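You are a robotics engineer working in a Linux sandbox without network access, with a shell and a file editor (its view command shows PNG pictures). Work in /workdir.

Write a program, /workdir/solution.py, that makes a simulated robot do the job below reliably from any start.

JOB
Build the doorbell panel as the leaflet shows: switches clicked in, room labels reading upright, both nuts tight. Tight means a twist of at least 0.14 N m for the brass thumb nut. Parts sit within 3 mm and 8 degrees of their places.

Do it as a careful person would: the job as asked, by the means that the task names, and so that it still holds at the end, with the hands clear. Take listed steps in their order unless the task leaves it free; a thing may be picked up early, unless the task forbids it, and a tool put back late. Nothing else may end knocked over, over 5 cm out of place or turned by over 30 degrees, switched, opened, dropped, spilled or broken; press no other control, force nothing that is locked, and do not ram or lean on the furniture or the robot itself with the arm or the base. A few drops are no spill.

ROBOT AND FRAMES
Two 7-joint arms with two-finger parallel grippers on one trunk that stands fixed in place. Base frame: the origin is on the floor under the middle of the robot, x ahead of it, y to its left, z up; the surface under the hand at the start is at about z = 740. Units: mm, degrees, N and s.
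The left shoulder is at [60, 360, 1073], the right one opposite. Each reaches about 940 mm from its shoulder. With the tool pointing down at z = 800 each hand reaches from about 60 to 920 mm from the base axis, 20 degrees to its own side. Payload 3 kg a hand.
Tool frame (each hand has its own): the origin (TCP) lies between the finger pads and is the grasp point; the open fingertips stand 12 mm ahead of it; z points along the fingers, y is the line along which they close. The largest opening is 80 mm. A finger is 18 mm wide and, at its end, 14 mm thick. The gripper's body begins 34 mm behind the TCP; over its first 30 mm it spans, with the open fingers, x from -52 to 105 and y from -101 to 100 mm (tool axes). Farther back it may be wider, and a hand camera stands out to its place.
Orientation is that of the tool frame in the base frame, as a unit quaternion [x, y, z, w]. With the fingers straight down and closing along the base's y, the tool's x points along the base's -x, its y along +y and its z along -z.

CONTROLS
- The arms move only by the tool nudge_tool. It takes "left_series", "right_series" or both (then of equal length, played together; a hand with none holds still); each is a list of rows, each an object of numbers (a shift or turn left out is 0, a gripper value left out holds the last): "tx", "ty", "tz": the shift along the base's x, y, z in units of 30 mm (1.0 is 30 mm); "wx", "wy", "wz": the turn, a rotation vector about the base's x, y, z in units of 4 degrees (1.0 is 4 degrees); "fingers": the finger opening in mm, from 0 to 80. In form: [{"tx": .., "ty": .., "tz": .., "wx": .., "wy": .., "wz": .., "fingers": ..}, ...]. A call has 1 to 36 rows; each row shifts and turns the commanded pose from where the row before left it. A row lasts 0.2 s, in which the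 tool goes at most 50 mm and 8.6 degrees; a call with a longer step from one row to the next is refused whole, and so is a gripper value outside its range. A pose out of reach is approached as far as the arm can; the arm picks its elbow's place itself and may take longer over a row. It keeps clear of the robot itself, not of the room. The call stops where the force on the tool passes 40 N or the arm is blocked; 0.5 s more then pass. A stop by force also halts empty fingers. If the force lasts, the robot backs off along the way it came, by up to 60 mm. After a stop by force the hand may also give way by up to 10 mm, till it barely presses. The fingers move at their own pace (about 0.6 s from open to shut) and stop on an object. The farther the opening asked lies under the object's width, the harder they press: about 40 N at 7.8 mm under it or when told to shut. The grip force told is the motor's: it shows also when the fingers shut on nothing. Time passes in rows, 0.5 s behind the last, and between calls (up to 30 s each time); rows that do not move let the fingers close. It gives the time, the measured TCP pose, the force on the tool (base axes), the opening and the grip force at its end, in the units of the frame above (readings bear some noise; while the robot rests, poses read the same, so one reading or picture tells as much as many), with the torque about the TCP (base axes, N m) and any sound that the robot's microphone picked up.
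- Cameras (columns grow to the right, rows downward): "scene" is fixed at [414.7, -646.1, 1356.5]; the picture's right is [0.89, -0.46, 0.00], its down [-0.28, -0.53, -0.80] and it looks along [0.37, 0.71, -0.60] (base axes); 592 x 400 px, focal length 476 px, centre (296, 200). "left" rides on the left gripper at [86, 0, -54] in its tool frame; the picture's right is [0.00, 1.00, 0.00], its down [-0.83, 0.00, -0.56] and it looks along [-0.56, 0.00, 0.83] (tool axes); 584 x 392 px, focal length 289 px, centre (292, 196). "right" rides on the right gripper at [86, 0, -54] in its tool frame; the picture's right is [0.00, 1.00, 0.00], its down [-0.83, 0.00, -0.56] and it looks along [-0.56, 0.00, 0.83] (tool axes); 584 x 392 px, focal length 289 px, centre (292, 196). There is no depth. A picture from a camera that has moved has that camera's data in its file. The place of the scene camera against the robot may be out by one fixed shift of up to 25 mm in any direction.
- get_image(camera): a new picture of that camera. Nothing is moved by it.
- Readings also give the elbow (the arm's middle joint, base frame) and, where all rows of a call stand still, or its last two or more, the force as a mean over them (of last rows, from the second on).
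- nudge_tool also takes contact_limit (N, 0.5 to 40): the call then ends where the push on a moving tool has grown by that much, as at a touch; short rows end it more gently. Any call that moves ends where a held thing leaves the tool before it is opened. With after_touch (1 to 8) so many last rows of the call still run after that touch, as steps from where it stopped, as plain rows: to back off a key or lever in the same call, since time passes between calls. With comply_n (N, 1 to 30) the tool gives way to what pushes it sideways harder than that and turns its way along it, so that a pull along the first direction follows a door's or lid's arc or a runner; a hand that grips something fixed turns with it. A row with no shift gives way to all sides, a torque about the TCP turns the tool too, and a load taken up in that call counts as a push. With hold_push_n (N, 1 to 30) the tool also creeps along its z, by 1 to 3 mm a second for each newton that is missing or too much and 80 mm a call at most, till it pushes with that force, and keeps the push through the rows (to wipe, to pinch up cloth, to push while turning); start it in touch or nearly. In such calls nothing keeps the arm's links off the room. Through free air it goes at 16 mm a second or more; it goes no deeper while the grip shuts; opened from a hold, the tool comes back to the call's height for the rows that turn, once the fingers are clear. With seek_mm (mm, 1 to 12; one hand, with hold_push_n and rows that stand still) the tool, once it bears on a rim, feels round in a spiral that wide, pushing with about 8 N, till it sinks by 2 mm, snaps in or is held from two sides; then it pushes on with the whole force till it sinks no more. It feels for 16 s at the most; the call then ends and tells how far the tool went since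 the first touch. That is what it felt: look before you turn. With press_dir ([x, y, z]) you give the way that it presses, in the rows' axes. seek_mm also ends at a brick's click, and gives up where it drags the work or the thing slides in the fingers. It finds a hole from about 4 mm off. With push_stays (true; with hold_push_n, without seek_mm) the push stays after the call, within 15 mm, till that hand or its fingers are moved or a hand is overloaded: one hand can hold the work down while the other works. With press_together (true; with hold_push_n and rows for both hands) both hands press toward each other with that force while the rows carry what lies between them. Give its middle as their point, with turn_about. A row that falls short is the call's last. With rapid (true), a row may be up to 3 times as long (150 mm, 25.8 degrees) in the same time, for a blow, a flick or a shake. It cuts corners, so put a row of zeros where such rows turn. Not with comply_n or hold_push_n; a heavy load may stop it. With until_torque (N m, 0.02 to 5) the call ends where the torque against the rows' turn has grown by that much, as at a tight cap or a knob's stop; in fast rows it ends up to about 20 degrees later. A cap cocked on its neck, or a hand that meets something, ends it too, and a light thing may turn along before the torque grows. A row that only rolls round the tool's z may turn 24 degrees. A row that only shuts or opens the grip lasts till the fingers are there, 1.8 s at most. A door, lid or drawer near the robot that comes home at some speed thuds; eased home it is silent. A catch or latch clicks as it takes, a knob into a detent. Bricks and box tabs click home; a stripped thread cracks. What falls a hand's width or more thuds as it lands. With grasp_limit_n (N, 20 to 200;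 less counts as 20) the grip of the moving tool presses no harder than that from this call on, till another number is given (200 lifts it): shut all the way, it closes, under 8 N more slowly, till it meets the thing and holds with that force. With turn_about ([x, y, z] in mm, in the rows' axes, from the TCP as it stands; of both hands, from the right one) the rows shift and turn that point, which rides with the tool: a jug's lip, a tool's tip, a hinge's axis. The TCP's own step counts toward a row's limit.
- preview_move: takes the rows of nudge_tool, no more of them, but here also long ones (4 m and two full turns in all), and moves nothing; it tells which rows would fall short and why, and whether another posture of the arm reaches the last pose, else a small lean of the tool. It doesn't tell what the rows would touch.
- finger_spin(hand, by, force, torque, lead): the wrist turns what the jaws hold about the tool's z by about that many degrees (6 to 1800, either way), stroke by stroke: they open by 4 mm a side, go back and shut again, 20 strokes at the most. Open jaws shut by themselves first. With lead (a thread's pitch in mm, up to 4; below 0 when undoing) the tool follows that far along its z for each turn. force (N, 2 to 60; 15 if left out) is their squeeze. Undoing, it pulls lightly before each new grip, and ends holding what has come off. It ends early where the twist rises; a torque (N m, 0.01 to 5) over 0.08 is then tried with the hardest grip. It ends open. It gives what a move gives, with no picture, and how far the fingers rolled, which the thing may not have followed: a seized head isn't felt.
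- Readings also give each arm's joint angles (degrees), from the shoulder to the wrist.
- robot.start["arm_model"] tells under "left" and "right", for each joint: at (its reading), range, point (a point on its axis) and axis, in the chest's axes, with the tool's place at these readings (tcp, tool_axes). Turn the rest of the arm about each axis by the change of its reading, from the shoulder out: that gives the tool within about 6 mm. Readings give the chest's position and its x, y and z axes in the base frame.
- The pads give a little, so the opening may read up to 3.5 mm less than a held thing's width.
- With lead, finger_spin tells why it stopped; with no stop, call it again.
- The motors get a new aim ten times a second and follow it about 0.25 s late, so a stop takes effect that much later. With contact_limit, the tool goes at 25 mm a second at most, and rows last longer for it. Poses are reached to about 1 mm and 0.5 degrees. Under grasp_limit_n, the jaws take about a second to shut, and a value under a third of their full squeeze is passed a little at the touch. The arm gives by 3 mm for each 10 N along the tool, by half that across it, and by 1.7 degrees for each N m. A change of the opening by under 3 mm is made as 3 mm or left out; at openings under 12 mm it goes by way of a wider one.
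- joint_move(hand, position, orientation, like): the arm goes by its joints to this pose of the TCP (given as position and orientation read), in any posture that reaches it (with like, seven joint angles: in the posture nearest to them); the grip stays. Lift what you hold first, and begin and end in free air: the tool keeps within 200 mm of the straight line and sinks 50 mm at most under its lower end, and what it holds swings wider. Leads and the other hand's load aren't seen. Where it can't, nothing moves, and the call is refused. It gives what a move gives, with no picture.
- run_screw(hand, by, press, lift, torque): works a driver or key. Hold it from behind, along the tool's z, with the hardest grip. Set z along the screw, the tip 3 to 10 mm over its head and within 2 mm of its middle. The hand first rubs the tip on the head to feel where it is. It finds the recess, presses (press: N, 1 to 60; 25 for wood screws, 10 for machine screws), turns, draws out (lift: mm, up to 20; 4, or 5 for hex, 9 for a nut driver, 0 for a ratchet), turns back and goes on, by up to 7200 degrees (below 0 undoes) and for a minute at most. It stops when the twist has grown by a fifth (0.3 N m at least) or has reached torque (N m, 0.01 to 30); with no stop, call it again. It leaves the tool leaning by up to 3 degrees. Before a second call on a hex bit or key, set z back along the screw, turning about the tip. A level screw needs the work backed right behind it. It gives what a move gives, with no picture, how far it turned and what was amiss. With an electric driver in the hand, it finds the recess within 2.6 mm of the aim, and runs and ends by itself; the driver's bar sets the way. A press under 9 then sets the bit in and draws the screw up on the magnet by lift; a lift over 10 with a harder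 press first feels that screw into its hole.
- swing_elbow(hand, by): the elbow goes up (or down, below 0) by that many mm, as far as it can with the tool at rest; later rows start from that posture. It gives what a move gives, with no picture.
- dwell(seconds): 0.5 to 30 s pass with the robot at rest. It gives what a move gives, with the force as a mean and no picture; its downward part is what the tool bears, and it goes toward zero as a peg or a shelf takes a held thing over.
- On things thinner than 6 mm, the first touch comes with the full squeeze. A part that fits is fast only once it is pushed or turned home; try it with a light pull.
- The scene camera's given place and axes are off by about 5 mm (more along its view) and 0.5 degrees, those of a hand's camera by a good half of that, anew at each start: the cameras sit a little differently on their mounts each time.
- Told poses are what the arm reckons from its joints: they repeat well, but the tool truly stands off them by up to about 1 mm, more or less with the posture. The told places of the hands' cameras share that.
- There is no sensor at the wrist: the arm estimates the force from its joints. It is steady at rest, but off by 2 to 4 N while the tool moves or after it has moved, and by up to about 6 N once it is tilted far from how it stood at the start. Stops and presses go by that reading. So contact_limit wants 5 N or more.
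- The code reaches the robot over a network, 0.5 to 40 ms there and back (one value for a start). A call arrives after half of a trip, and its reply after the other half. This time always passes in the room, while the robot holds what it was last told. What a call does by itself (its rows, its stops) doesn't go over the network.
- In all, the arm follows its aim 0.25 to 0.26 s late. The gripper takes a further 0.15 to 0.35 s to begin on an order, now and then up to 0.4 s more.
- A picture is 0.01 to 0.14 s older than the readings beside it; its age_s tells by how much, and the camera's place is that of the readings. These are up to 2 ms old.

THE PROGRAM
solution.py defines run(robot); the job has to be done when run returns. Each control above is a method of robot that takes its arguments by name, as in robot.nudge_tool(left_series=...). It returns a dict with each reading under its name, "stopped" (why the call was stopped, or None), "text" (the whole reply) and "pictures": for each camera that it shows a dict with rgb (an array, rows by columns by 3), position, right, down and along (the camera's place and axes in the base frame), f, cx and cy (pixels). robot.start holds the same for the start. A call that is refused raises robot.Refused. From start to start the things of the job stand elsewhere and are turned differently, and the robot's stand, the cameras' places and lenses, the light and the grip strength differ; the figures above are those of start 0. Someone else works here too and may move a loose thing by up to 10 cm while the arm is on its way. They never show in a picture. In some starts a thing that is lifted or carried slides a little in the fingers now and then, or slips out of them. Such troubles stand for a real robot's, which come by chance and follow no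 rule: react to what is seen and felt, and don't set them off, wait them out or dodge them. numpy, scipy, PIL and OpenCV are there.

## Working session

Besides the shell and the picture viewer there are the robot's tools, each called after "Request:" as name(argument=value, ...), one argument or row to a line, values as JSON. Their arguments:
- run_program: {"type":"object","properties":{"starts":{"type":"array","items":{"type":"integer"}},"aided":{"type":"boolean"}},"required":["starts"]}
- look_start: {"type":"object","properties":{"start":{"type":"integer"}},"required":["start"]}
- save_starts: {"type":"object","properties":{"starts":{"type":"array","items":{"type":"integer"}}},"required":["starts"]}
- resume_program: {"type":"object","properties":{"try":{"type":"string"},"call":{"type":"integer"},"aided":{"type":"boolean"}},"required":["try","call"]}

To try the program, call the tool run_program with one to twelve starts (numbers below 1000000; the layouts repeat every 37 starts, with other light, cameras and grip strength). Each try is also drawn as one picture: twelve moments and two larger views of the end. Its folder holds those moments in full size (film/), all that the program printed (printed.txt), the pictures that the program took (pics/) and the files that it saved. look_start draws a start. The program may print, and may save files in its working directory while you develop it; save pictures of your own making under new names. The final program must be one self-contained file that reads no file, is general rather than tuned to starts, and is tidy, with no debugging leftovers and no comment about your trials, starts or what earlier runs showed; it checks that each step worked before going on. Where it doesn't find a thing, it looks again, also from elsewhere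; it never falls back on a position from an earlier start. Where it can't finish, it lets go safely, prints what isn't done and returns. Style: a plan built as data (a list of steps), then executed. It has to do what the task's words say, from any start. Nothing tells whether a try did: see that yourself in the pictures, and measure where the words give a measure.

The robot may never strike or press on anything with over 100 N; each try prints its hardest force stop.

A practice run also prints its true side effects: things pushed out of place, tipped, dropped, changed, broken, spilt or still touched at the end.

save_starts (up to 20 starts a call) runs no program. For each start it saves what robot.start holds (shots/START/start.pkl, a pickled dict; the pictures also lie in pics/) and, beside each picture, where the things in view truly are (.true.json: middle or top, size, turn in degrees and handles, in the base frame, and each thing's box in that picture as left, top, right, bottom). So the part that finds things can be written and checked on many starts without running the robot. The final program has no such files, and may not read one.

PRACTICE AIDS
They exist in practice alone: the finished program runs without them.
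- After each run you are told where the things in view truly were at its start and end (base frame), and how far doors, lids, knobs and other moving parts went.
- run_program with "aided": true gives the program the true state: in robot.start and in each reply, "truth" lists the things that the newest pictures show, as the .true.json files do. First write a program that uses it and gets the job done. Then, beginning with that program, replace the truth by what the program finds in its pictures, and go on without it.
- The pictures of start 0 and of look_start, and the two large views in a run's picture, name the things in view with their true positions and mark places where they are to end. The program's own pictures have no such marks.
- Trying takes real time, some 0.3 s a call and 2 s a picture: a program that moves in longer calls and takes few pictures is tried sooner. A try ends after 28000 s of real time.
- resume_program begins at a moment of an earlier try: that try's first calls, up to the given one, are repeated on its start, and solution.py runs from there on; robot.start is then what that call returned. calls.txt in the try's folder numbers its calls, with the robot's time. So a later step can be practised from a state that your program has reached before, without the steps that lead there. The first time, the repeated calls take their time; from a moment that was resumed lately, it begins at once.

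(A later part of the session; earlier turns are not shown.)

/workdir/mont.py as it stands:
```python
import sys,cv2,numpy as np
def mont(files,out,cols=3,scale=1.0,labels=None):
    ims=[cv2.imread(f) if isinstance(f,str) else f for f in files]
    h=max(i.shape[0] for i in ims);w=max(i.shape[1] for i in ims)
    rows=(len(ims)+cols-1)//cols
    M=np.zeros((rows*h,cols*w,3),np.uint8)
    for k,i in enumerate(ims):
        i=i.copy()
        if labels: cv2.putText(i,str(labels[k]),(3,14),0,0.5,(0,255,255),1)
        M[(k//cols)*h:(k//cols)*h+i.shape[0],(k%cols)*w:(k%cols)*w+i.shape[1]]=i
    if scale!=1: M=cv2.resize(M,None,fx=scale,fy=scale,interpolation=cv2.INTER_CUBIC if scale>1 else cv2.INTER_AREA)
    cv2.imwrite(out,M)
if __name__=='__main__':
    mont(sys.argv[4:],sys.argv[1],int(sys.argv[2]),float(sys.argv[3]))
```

View /workdir/v/a.png

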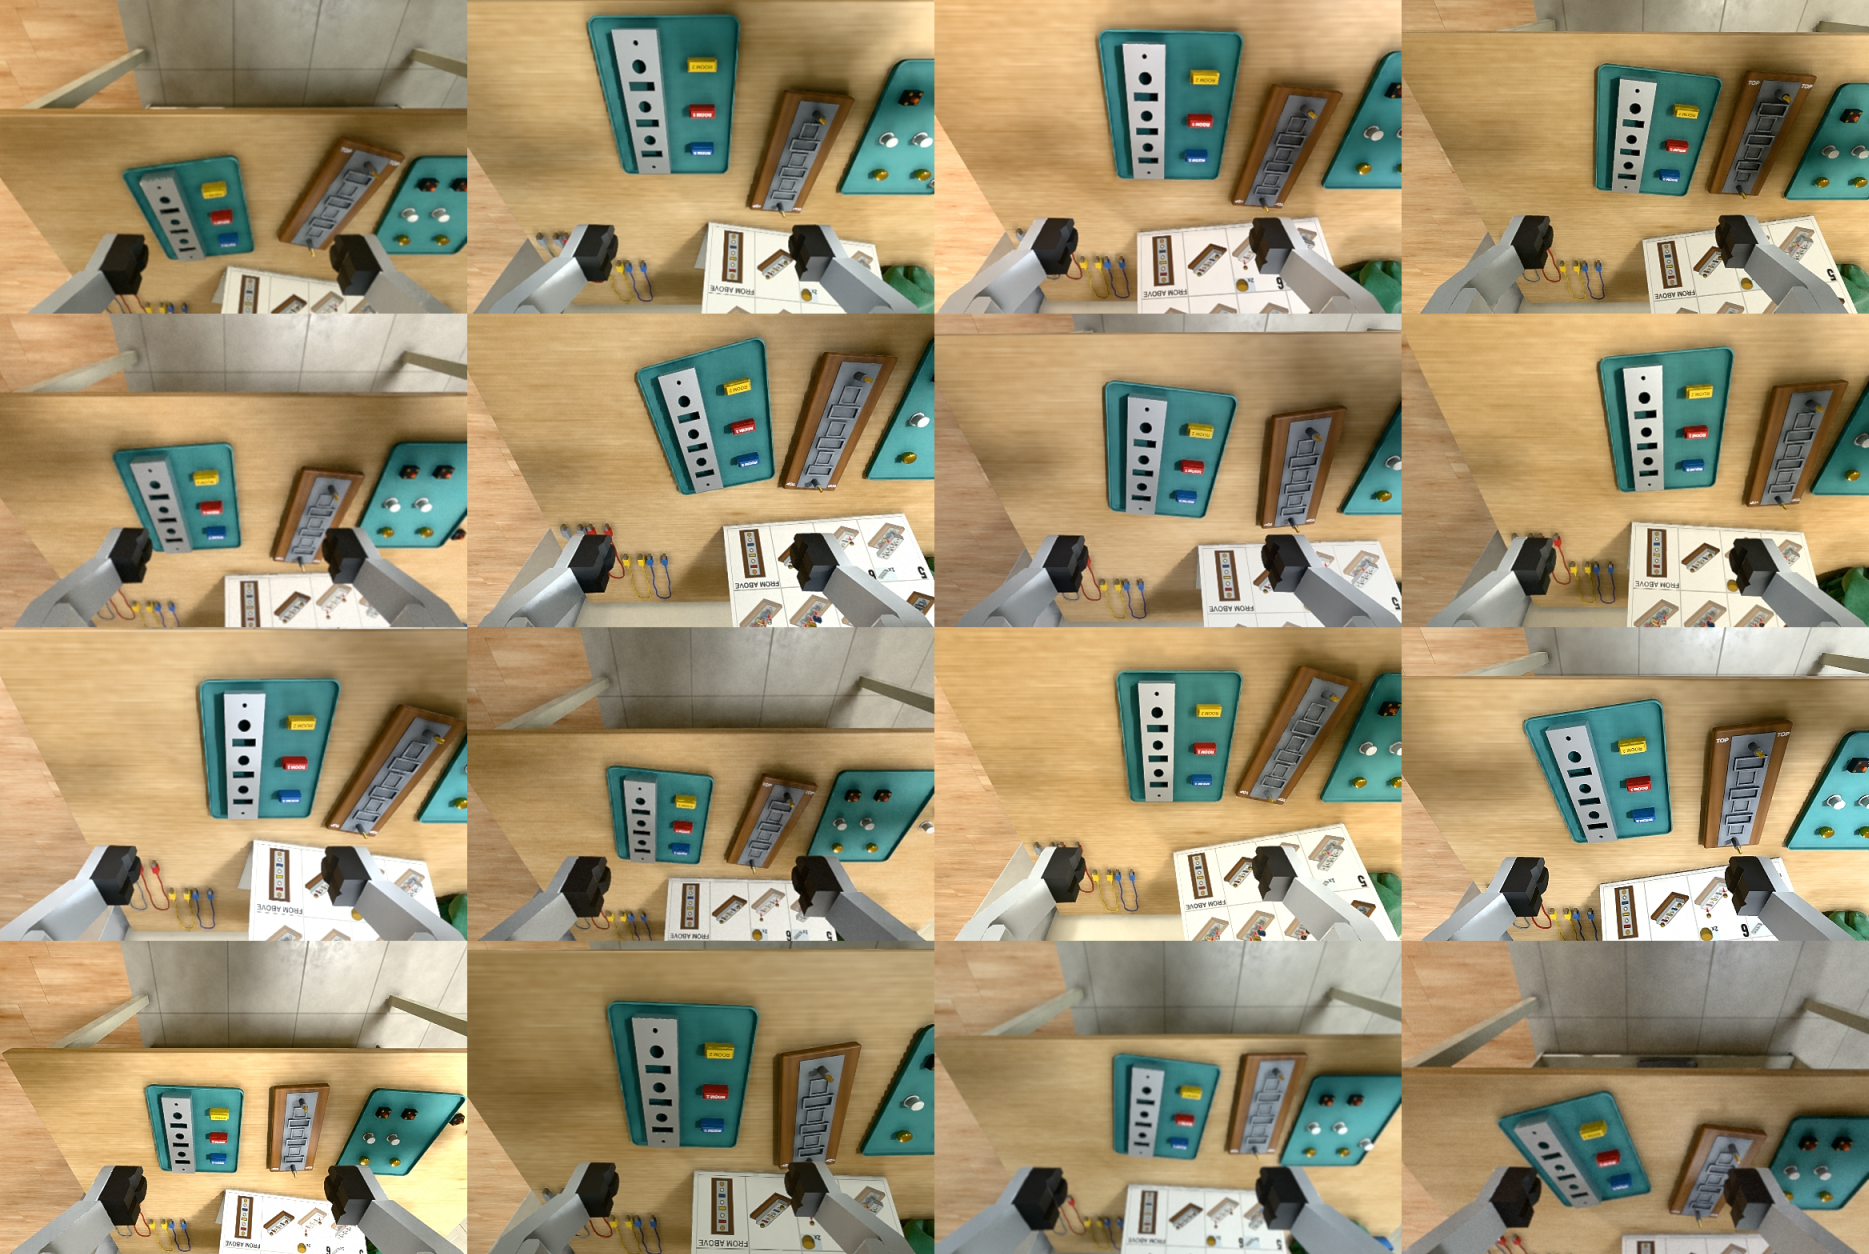

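```bash
cd /workdir; cat > lib0.py <<'E'
import numpy as np, time, pickle
from scipy.spatial.transform import Rotation as Rot
def down(yaw=0,pitch=0):
    return Rot.from_euler('z',yaw,degrees=True)*Rot.from_euler('y',-pitch,degrees=True)*Rot.from_quat([0,1,0,0])
class R:
    def __init__(s,robot):
        s.r=robot; s.last=robot.start
    def pose(s,h): return np.array(s.last[h+'_position']),Rot.from_quat(s.last[h+'_orientation'])
    def rows(s,h,p,q=None,f=None,step=40,astep=8,extra=0):
        p0,q0=s.pose(h)
        d=np.array(p,float)-p0
        w=np.degrees((q*q0.inv()).as_rotvec()) if q is not None else np.zeros(3)
        n=int(max(1,np.ceil(np.linalg.norm(d)/step),np.ceil(np.linalg.norm(w)/astep)))
        row=dict(tx=d[0]/n/30,ty=d[1]/n/30,tz=d[2]/n/30,wx=w[0]/n/4,wy=w[1]/n/4,wz=w[2]/n/4)
        row={k:float(v) for k,v in row.items()}
        if f is not None: row['fingers']=f
        return [dict(row) for _ in range(n)]+[{} for _ in range(extra)]
    def go(s,h,p,q=None,f=None,step=40,extra=0,**kw):
        rows=s.rows(h,p,q,f,step,extra=extra)
        while rows:
            s.last=s.r.nudge_tool(**{h+'_series':rows[:36]},**kw); rows=rows[36:]
        p1,q1=s.pose(h)
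        print('go',h,np.round(p,1),'->',p1,'rot err',None if q is None else np.round(np.degrees((q1*q.inv()).as_rotvec()),2),s.last['stopped'],'F',s.last[h+'_ft_force'],'w',s.last[h+'_gripper_width'],s.last[h+'_grip_force'],'j',s.last[h+'_joint angles'],'t',s.last['clock'])
        return s.last
    def pic(s,c):
        o=s.r.get_image(camera=c); s.o=o
        return o['pictures'][c]
E
cat lib0.py > solution.py; cat >> solution.py <<'E'
def run(robot):
    r=R(robot)
    print(robot.start['truth'])
    o=r.go('right',[640,-75,950],down(0)); print(o['text']); print(o.keys(), list(o['pictures']))
    r.pic('right'); print(r.o.keys(), r.o['text'], r.o.get('truth'))
    r.go('right',[721,-75,900],down(0)); r.pic('right')
    r.go('right',[660,-75,830],down(0)); r.pic('right')
    r.go('right',[721,-75,830],down(0)); r.pic('right')
    r.go('right',[790,-75,830],down(0)); r.pic('right')
    r.go('right',[721,-75,850],down(0,-30)); r.pic('right')
    r.go('right',[731,-215,820],down(0)); r.pic('right')
    r.go('right',[741,-301,850],down(0)); r.pic('right')
    r.go('right',[741,-301,930],down(0,-30)); r.pic('right')
    r.go('right',[800,-100,980],down(0,15)); r.pic('right')
    r.go('right',[860,-130,930],down(0,15)); r.pic('right')
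    r.go('right',[860,-30,930],down(0,15)); r.pic('right')
    r.go('right',[900,-130,1010],down(0,15)); r.pic('right')
    r.go('right',[900,-30,1010],down(0,15)); r.pic('right')
    r.go('right',[620,-300,1050],down(0))
    r.go('left',[689,100,900],down(0)); r.pic('left')
    r.go('left',[689,122,800],down(0)); r.pic('left')
    r.go('left',[764,124,800],down(0)); r.pic('left')
    r.go('left',[838,167,800],down(0)); r.pic('left')
    r.go('left',[660,122,820],down(0,-30)); r.pic('left')
    r.go('left',[720,122,800],down(0,15)); r.pic('left')
    r.go('left',[600,250,1000],down(0)); r.pic('scene')
E
```

```text
(no output)
```

Request:
run_program(
  starts=[0],
  aided=true,
)

```text
start 0: the program ran to its end; ended at 34 s after 43 calls; force stops 0; side effects: none; picture: runs/005_start0/film.png
truly, at the start (base frame, mm): bell back plate middle [721.0, -75.0, 768.0], turned -92.0 degrees; bell button middle [649.0, 283.0, 749.0], turned -17.0 degrees; red room label middle [731.0, -215.0, 756.0], turned -83.0 degrees; bell button middle [764.0, 124.0, 753.0], turned 92.0 degrees; yellow room label middle [661.0, -224.0, 756.0], turned -83.0 degrees; bell button middle [766.0, 66.0, 753.0], turned 92.0 degrees; blue room label middle [800.0, -207.0, 756.0], turned -83.0 degrees; bell cover middle [741.0, -301.0, 756.0], turned -83.0 degrees; bell switch middle [805.0, 300.0, 750.0], turned 94.0 degrees; bell switch middle [689.0, 122.0, 754.0], turned -88.0 degrees; bell switch middle [691.0, 64.0, 754.0], turned -88.0 degrees; brass thumb nut middle [838.0, 167.0, 752.0], turned 92.0 degrees; brass thumb nut middle [841.0, 87.0, 752.0], turned 92.0 degrees; teal cover tray middle [737.0, -265.0, 746.0], turned -83.0 degrees; teal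 switch tray middle [764.0, 124.0, 746.0], turned -88.0 degrees
truly, at the end (base frame, mm): bell back plate middle [721.0, -75.0, 768.0], turned -92.0 degrees; bell button middle [649.0, 283.0, 749.0], turned -17.0 degrees; red room label middle [731.0, -215.0, 756.0], turned -83.0 degrees; bell button middle [764.0, 124.0, 753.0], turned 92.0 degrees; yellow room label middle [661.0, -224.0, 756.0], turned -83.0 degrees; bell button middle [766.0, 66.0, 753.0], turned 92.0 degrees; blue room label middle [800.0, -207.0, 756.0], turned -83.0 degrees; bell cover middle [741.0, -301.0, 756.0], turned -83.0 degrees; bell switch middle [805.0, 300.0, 750.0], turned 94.0 degrees; bell switch middle [689.0, 122.0, 754.0], turned -88.0 degrees; bell switch middle [691.0, 64.0, 754.0], turned -88.0 degrees; brass thumb nut middle [838.0, 167.0, 752.0], turned 92.0 degrees; brass thumb nut middle [841.0, 87.0, 752.0], turned 92.0 degrees; teal switch tray middle [764.0, 124.0, 746.0], turned -88.0 degrees; teal cover tray middle [737.0, -265.0, 746.0], turned -83.0 degrees
.2, -0.2] w 80.0 0.0 j [9.2, 42.7, 3.5, 93.7, -3.5, 43.8, 14.4] t 9.5
go right [ 741 -301  850] -> [ 740.9 -302.   849.1] rot err [-0.11 -0.23  0.  ] None F [-0.1, -0.7, -0.5] w 80.0 0.1 j [2.5, 39.1, 2.7, 95.5, -2.6, 45.3, 6.5] t 10.9
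go right [ 741 -301  930] -> [ 740.6 -299.7  930.6] rot err [ 0.11  0.02 -0.03] None F [0.4, 0.5, -1.7] w 80.0 0.1 j [2.8, 61.7, 3.6, 40.0, -0.4, 108.2, 5.3] t 12.6
go right [ 800 -100  980] -> [799.5 -99.3 979.9] rot err [-0.01  0.07  0.11] None F [-0.7, -0.5, 0.1] w 80.0 0.1 j [18.7, 40.8, 2.1, 76.0, -8.4, 49.4, 24.7] t 14.5
go right [ 860 -130  930] -> [ 861.  -130.9  929.8] rot err [0.1  0.07 0.13] None F [-0.6, -1.4, 0.5] w 80.0 0.0 j [15.6, 56.9, 2.0, 55.2, -7.2, 53.7, 19.9] t 15.8
go right [860 -30 930] -> [859.1 -59.4 929.6] rot err [ 0.14  0.07 -0.21] None F [-0.6, -1.5, 1.7] w 80.0 0.0 j [21.3, 72.5, 1.4, 26.9, -7.3, 66.9, 24.0] t 17.2
go right [ 900 -130 1010] -> [861.1 -65.5 936.7] rot err [ 0.14  0.05 -0.21] None F [-0.9, -0.4, 0.3] w 80.0 0.1 j [21.7, 70.8, -1.8, 29.0, -4.0, 66.3, 22.8] t 18.1
go right [ 900  -30 1010] -> [861.1 -66.  937.7] rot err [ 0.16 -0.06 -0.33] None F [-1.2, -0.7, 0.4] w 80.0 0.1 j [21.7, 70.8, -1.7, 28.8, -4.0, 66.5, 22.9] t 18.9
go right [ 620 -300 1050] -> [ 620.4 -301.3 1050. ] rot err [-0.34  0.    0.11] None F [0.3, 1.1, 0.5] w 80.0 0.0 j [13.7, 3.8, -7.8, 117.0, 0.3, 59.2, 5.7] t 22.4
go left [689 100 900] -> [689.5 101.7 901.2] rot err [-0.11  0.    0.  ] None F [-1.6, -0.2, -0.4] w 80.0 0.0 j [14.7, 34.1, 8.8, 95.9, -6.3, 50.5, 26.1] t 25.1
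go left [689 122 800] -> [689.1 120.7 799.3] rot err [0.   0.11 0.  ] None F [0.0, 0.9, -0.4] w 80.0 0.0 j [14.3, 43.2, 7.2, 97.1, -7.5, 40.2, 25.3] t 26.9
go left [764 124 800] -> [764.  124.2 799.1] rot err [ 0.34 -0.34  0.  ] None F [0.2, -0.6, -1.2] w 80.0 0.1 j [13.9, 55.0, 6.4, 74.9, -7.2, 50.3, 22.2] t 28.0
go left [838 167 800] -> [837.2 167.3 801.3] rot err [-0.34  0.11 -0.11] None F [0.6, 0.3, 0.6] w 80.0 0.2 j [11.5, 74.5, 6.0, 38.0, -5.9, 67.8, 15.2] t 29.2
go left [660 122 820] -> [659.4 120.8 819.6] rot err [ 0.3  -0.34 -0.2 ] None F [-1.8, 0.9, 0.1] w 80.0 0.1 j [11.6, 54.0, 10.9, 71.7, 0.7, 83.0, 20.0] t 30.8
go left [720 122 800] -> [722.  122.8 799.8] rot err [-0.13  0.64  0.1 ] None F [0.2, 0.7, -1.5] w 80.0 0.1 j [19.4, 43.8, 0.3, 100.3, -12.7, 22.8, 30.9] t 32.5
go left [ 600  250 1000] -> [598.4 249.4 999.8] rot err [-0.23 -0.46 -0.23] None F [0.1, 0.7, -1.1] w 80.0 0.1 j [6.0, 4.8, 5.7, 123.8, -0.5, 50.9, 11.7] t 34.4
```

```bash
cd /workdir; ls runs/005_start0 runs/005_start0/*/; head -c 7000 runs/005_start0/printed.txt; head -20 runs/005_start0/calls.txt
```

```text
runs/005_start0:
calls.txt
film
film.png
pics
printed.txt
solution.py

runs/005_start0/film/:
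00_0s.png
01_6s.png
02_6s.png
03_13s.png
04_18s.png
05_18s.png
06_25s.png
07_25s.png
08_31s.png
09_34s.png
10_34s.png
11_34s.png

runs/005_start0/pics/:
000_left.json
000_left.png
000_right.json
000_right.png
000_scene.json
000_scene.png
002_right.json
002_right.png
004_right.json
004_right.png
006_right.json
006_right.png
008_right.json
008_right.png
011_right.json
011_right.png
013_right.json
013_right.png
015_right.json
015_right.png
017_right.json
017_right.png
020_right.json
020_right.png
022_right.json
022_right.png
024_right.json
024_right.png
026_right.json
026_right.png
029_right.json
029_right.png
031_right.json
031_right.png
035_left.json
035_left.png
037_left.json
037_left.png
039_left.json
039_left.png
041_left.json
041_left.png
044_left.json
044_left.png
046_left.json
046_left.png
048_scene.json
048_scene.png
[{'name': 'bell back plate', 'centre': [721.0, -75.0, 768.0], 'size': [110.0, 256.0, 55.0], 'yaw': -92.0, 'tilt': 0, 'foot_top_z': [740.0, 795.0]}, {'name': 'bell button', 'centre': [649.0, 283.0, 749.0], 'size': [23.0, 23.0, 19.0], 'yaw': -17.0, 'tilt': 0, 'foot_top_z': [740.0, 759.0]}, {'name': 'red room label', 'centre': [731.0, -215.0, 756.0], 'size': [40.0, 16.0, 24.0], 'yaw': -83.0, 'tilt': 0, 'foot_top_z': [744.0, 768.0]}, {'name': 'bell button', 'centre': [764.0, 124.0, 753.0], 'size': [23.0, 23.0, 19.0], 'yaw': 92.0, 'tilt': 0, 'foot_top_z': [744.0, 763.0]}, {'name': 'yellow room label', 'centre': [661.0, -224.0, 756.0], 'size': [40.0, 16.0, 24.0], 'yaw': -83.0, 'tilt': 0, 'foot_top_z': [744.0, 768.0]}, {'name': 'bell button', 'centre': [766.0, 66.0, 753.0], 'size': [23.0, 23.0, 19.0], 'yaw': 92.0, 'tilt': 0, 'foot_top_z': [744.0, 763.0]}, {'name': 'blue room label', 'centre': [800.0, -207.0, 756.0], 'size': [40.0, 16.0, 24.0], 'yaw': -83.0, 'tilt':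 0, 'foot_top_z': [744.0, 768.0]}, {'name': 'bell cover', 'centre': [741.0, -301.0, 756.0], 'size': [56.0, 230.0, 24.0], 'yaw': -83.0, 'tilt': 0, 'foot_top_z': [744.0, 768.0]}, {'name': 'bell switch', 'centre': [805.0, 300.0, 750.0], 'size': [22.0, 22.0, 20.0], 'yaw': 94.0, 'tilt': 0, 'foot_top_z': [740.0, 760.0]}, {'name': 'bell switch', 'centre': [689.0, 122.0, 754.0], 'size': [22.0, 22.0, 20.0], 'yaw': -88.0, 'tilt': 0, 'foot_top_z': [744.0, 764.0]}, {'name': 'bell switch', 'centre': [691.0, 64.0, 754.0], 'size': [22.0, 22.0, 20.0], 'yaw': -88.0, 'tilt': 0, 'foot_top_z': [744.0, 764.0]}, {'name': 'brass thumb nut', 'centre': [838.0, 167.0, 752.0], 'size': [22.0, 22.0, 16.0], 'yaw': 92.0, 'tilt': 0, 'foot_top_z': [744.0, 760.0]}, {'name': 'brass thumb nut', 'centre': [841.0, 87.0, 752.0], 'size': [22.0, 22.0, 16.0], 'yaw': 92.0, 'tilt': 0, 'foot_top_z': [744.0, 760.0]}, {'name': 'teal cover tray', 'centre': [737.0, -265.0, 746.0], 'size': [200.0, 260.0, 12.0], 'yaw': -83.0, 'tilt': 0, 'foot_top_z': [740.0, 752.0]}, {'name': 'teal switch tray', 'centre': [764.0, 124.0, 746.0], 'size': [200.0, 260.0, 12.0], 'yaw': -88.0, 'tilt': 0, 'foot_top_z': [740.0, 752.0]}]
go right [640 -75 950] -> [640.1 -75.2 950.6] rot err [-0.11  0.    0.  ] None F [-0.6, -0.9, 1.1] w 80.0 0.1 j [17.2, 24.5, 10.0, 103.6, -5.4, 52.4, 29.6] t 1.7
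clock: 1.7
left_position: [570.8, 226.3, 1081.7]
left_orientation: [0.0, 1.0, 0.0, 0.0]
left_ft_force: [-0.2, -0.9, 0.9]
left_wrist_torque: [0.26, 0.07, -0.12]
left_gripper_width: 80.0
left_grip_force: 0.0
left_joint angles: [7.2, -3.8, 7.3, 121.4, 0.5, 62.4, 14.2]
left_elbow: [119.0, 341.9, 1394.1]
right_position: [640.1, -75.2, 950.6]
right_orientation: [0.0, 1.0, -0.001, 0.0]
right_ft_force: [-0.6, -0.9, 1.1]
right_wrist_torque: [-0.04, -0.11, -0.1]
right_gripper_width: 80.0
right_grip_force: 0.1
right_joint angles: [17.2, 24.5, 10.0, 103.6, -5.4, 52.4, 29.6]
right_elbow: [250.9, -286.0, 1327.2]
right joints allow a turn about the tool's z of: [100.0, -260.0]
chest position: [-0.1, -0.2, 1072.9]
chest axes: [[1.0, 0.0, 0.0001], [0.0, 1.0, 0.0001], [-0.0001, -0.0001, 1.0]]
dict_keys(['stopped', 'text', 'clock', 'left_position', 'left_orientation', 'left_ft_force', 'left_wrist_torque', 'left_gripper_width', 'left_grip_force', 'left_joint angles', 'left_elbow', 'right_position', 'right_orientation', 'right_ft_force', 'right_wrist_torque', 'right_gripper_width', 'right_grip_force', 'right_joint angles', 'right_elbow', "right joints allow a turn about the tool's z of", 'chest position', 'chest axes', 'truth', 'pictures']) []
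dict_keys(['stopped', 'text', 'taken', 'truth', 'pictures']) taken [{'name': 'bell back plate', 'centre': [721.0, -75.0, 768.0], 'size': [110.0, 256.0, 55.0], 'yaw': -92.0, 'tilt': 0, 'foot_top_z': [740.0, 795.0]}, {'name': 'bell button', 'centre': [649.0, 283.0, 749.0], 'size': [23.0, 23.0, 19.0], 'yaw': -17.0, 'tilt': 0, 'foot_top_z': [740.0, 759.0]}, {'name': 'red room label', 'centre': [731.0, -215.0, 756.0], 'size': [40.0, 16.0, 24.0], 'yaw': -83.0, 'tilt': 0, 'foot_top_z': [744.0, 768.0]}, {'name': 'bell button', 'centre': [764.0, 124.0, 753.0], 'size': [23.0, 23.0, 19.0], 'yaw': 92.0, 'tilt': 0, 'foot_top_z': [744.0, 763.0]}, {'name': 'yellow room label', 'centre': [661.0, -224.0, 756.0], 'size': [40.0, 16.0, 24.0], 'yaw': -83.0, 'tilt': 0, 'foot_top_z': [744.0, 768.0]}, {'name': 'bell button', 'centre': [766.0, 66.0, 753.0], 'size': [23.0, 23.0, 19.0], 'yaw': 92.0, 'tilt': 0, 'foot_top_z': [744.0, 763.0]}, {'name': 'blue room label', 'centre': [800.0, -207.0, 756.0], 'size': [40.0, 16.0, 24.0], 'yaw': -83.0, 'tilt': 0, 'foot_top_z': [744.0, 768.0]}, {'name': 'bell cover', 'centre': [741.0, -301.0, 756.0], 'size': [56.0, 230.0, 24.0], 'yaw': -83.0, 'tilt': 0, 'foot_top_z': [744.0, 768.0]}, {'name': 'bell switch', 'centre': [805.0, 300.0, 750.0], 'size': [22.0, 22.0, 20.0], 'yaw': 94.0, 'tilt': 0, 'foot_top_z': [740.0, 760.0]}, {'name': 'bell switch', 'centre': [689.0, 122.0, 754.0], 'size': [22.0, 22.0, 20.0], 'yaw': -88.0, 'tilt': 0, 'foot_top_z': [744.0, 764.0]}, {'name': 'bell switch', 'centre': [691.0, 64.0, 754.0], 'size': [22.0, 22.0, 20.0], 'yaw': -88.0, 'tilt': 0, 'foot_top_z': [744.0, 764.0]}, {'name': 'brass thumb nut', 'centre': [838.0, 167.0, 752.0], 'size': [22.0, 22.0, 16.0], 'yaw': 92.0, 'tilt': 0, 'foot_top_z': [744.0, 760.0]}, {'name': 'brass thumb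 nut', 'centre': [841.0, 87.0, 752.0], 'size': [22.0, 22.0, 16.0], 'yaw': 92.0, 'tilt': 0, 'foot_top_z': [744.0, 760.0]}, {'name': 'teal cover tray', 'centre': [737.0, -265.0, 746.0], 'size': [200.0, 260.0, 12.0], 'yaw': -83.0, 'tilt': 0, 'foot_top_z': [740.0, 752.0]}, {'name': 'teal switch tray', 'centre': [764.0, 124.0, 746.0], 'size': [200.0, 260.0, 12.0], 'yaw': -88.0, 'tilt': 0, 'foot_top_z': [740.0, 752.0]}, {'name': 'doorbell leaflet', 'centre': [1065.0, -115.0, 873.0], 'size': [420.0, 193.0, 265.0], 'yaw': -89.0, 'tilt': 0, 'foot_top_z': [740.0, 1005.0]}]
go right [721 -75 900] -> [720.5 -74.8 900.1] rot err [0.   0.11 0.  ] None F [-0.7, -1.1, 0.1] w 80.0 0.2 j [16.9, 41.2, 8.2, 83.7, -6.5, 55.6, 26.8] t 2.9
go right [660 -75 830] -> [660.3 -74.8 830.3] rot err [ 0.   -0.23  0.  ] None F [0.9, -0.9, 0.8] w 80.0 0.0 j [18.2, 38.5, 7.9, 100.4, -7.5, 41.4, 30.0] t 4.0
go right [721 -75 830] -> [721.5 -75.9 830.3] rot err [0.   0.11 0.  ] None F [-2.5, -0.4, -0.4] w 80.0 0.1 j [17.4, 47.6, 7.3, 83.5, -7.1, 49.4, 27.0] t 5.0
go right [790 -75 830] -> [788.9 -73.5 829.7] rot err [0.   0.23 0.  ] None F [-1.0, -1.0, -0.3] w 80.0 0.0 j [17.7, 62.8, 6.7, 55.6, -6.6, 62.1, 23.9] t 5.9
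go right [721 -75 850] -> [746.4 -75.6 841.1] rot err [  0.22 -11.58  -0.06] None F [2.1, 0.1, 0.0] w 80.0 0.0 j [18.2, 75.8, 8.6, 27.6, -1.4, 93.8, 21.6] t 7.1
go right [ 731 -215  820] -> [ 730.7 -214.2  820.8] rot err [-0.11  0.23  0.  ] None F [-1.1, -0.2, -0.2] w 80.0 0.0 j [9.2, 42.7, 3.5, 93.7, -3.5, 43.8, 14.4] t 9.5
go right [ 741 -301  850] -> [ 740.9 -302.   849.1] rot err [-0.11 -0.23  0.  ] None F [-0.1, -0.7, -0.5] w 801 1.7 s nudge_tool
2 1.8 s get_image
3 2.9 s nudge_tool
4 2.9 s get_image
5 4.0 s nudge_tool
6 4.0 s get_image
7 5.0 s nudge_tool
8 5.0 s get_image
9 5.9 s nudge_tool
10 5.9 s get_image
11 7.1 s nudge_tool
12 7.1 s get_image
13 9.5 s nudge_tool
14 9.5 s get_image
15 10.9 s nudge_tool
16 10.9 s get_image
17 12.6 s nudge_tool
18 12.7 s get_image
19 14.5 s nudge_tool
20 14.5 s get_image
```

```bash
cd /workdir; P=runs/005_start0/pics; python3 mont.py v/a.png 2 1.6 $P/{002,004,006,008,011,013}_right.png; python3 mont.py v/b.png 2 1.6 $P/{015,017,020,022,024,026}_right.png;  python3 mont.py v/c.png 2 1.6 $P/0{35,37,39,41,44,46}_left.png
```

```text
(no output)
```

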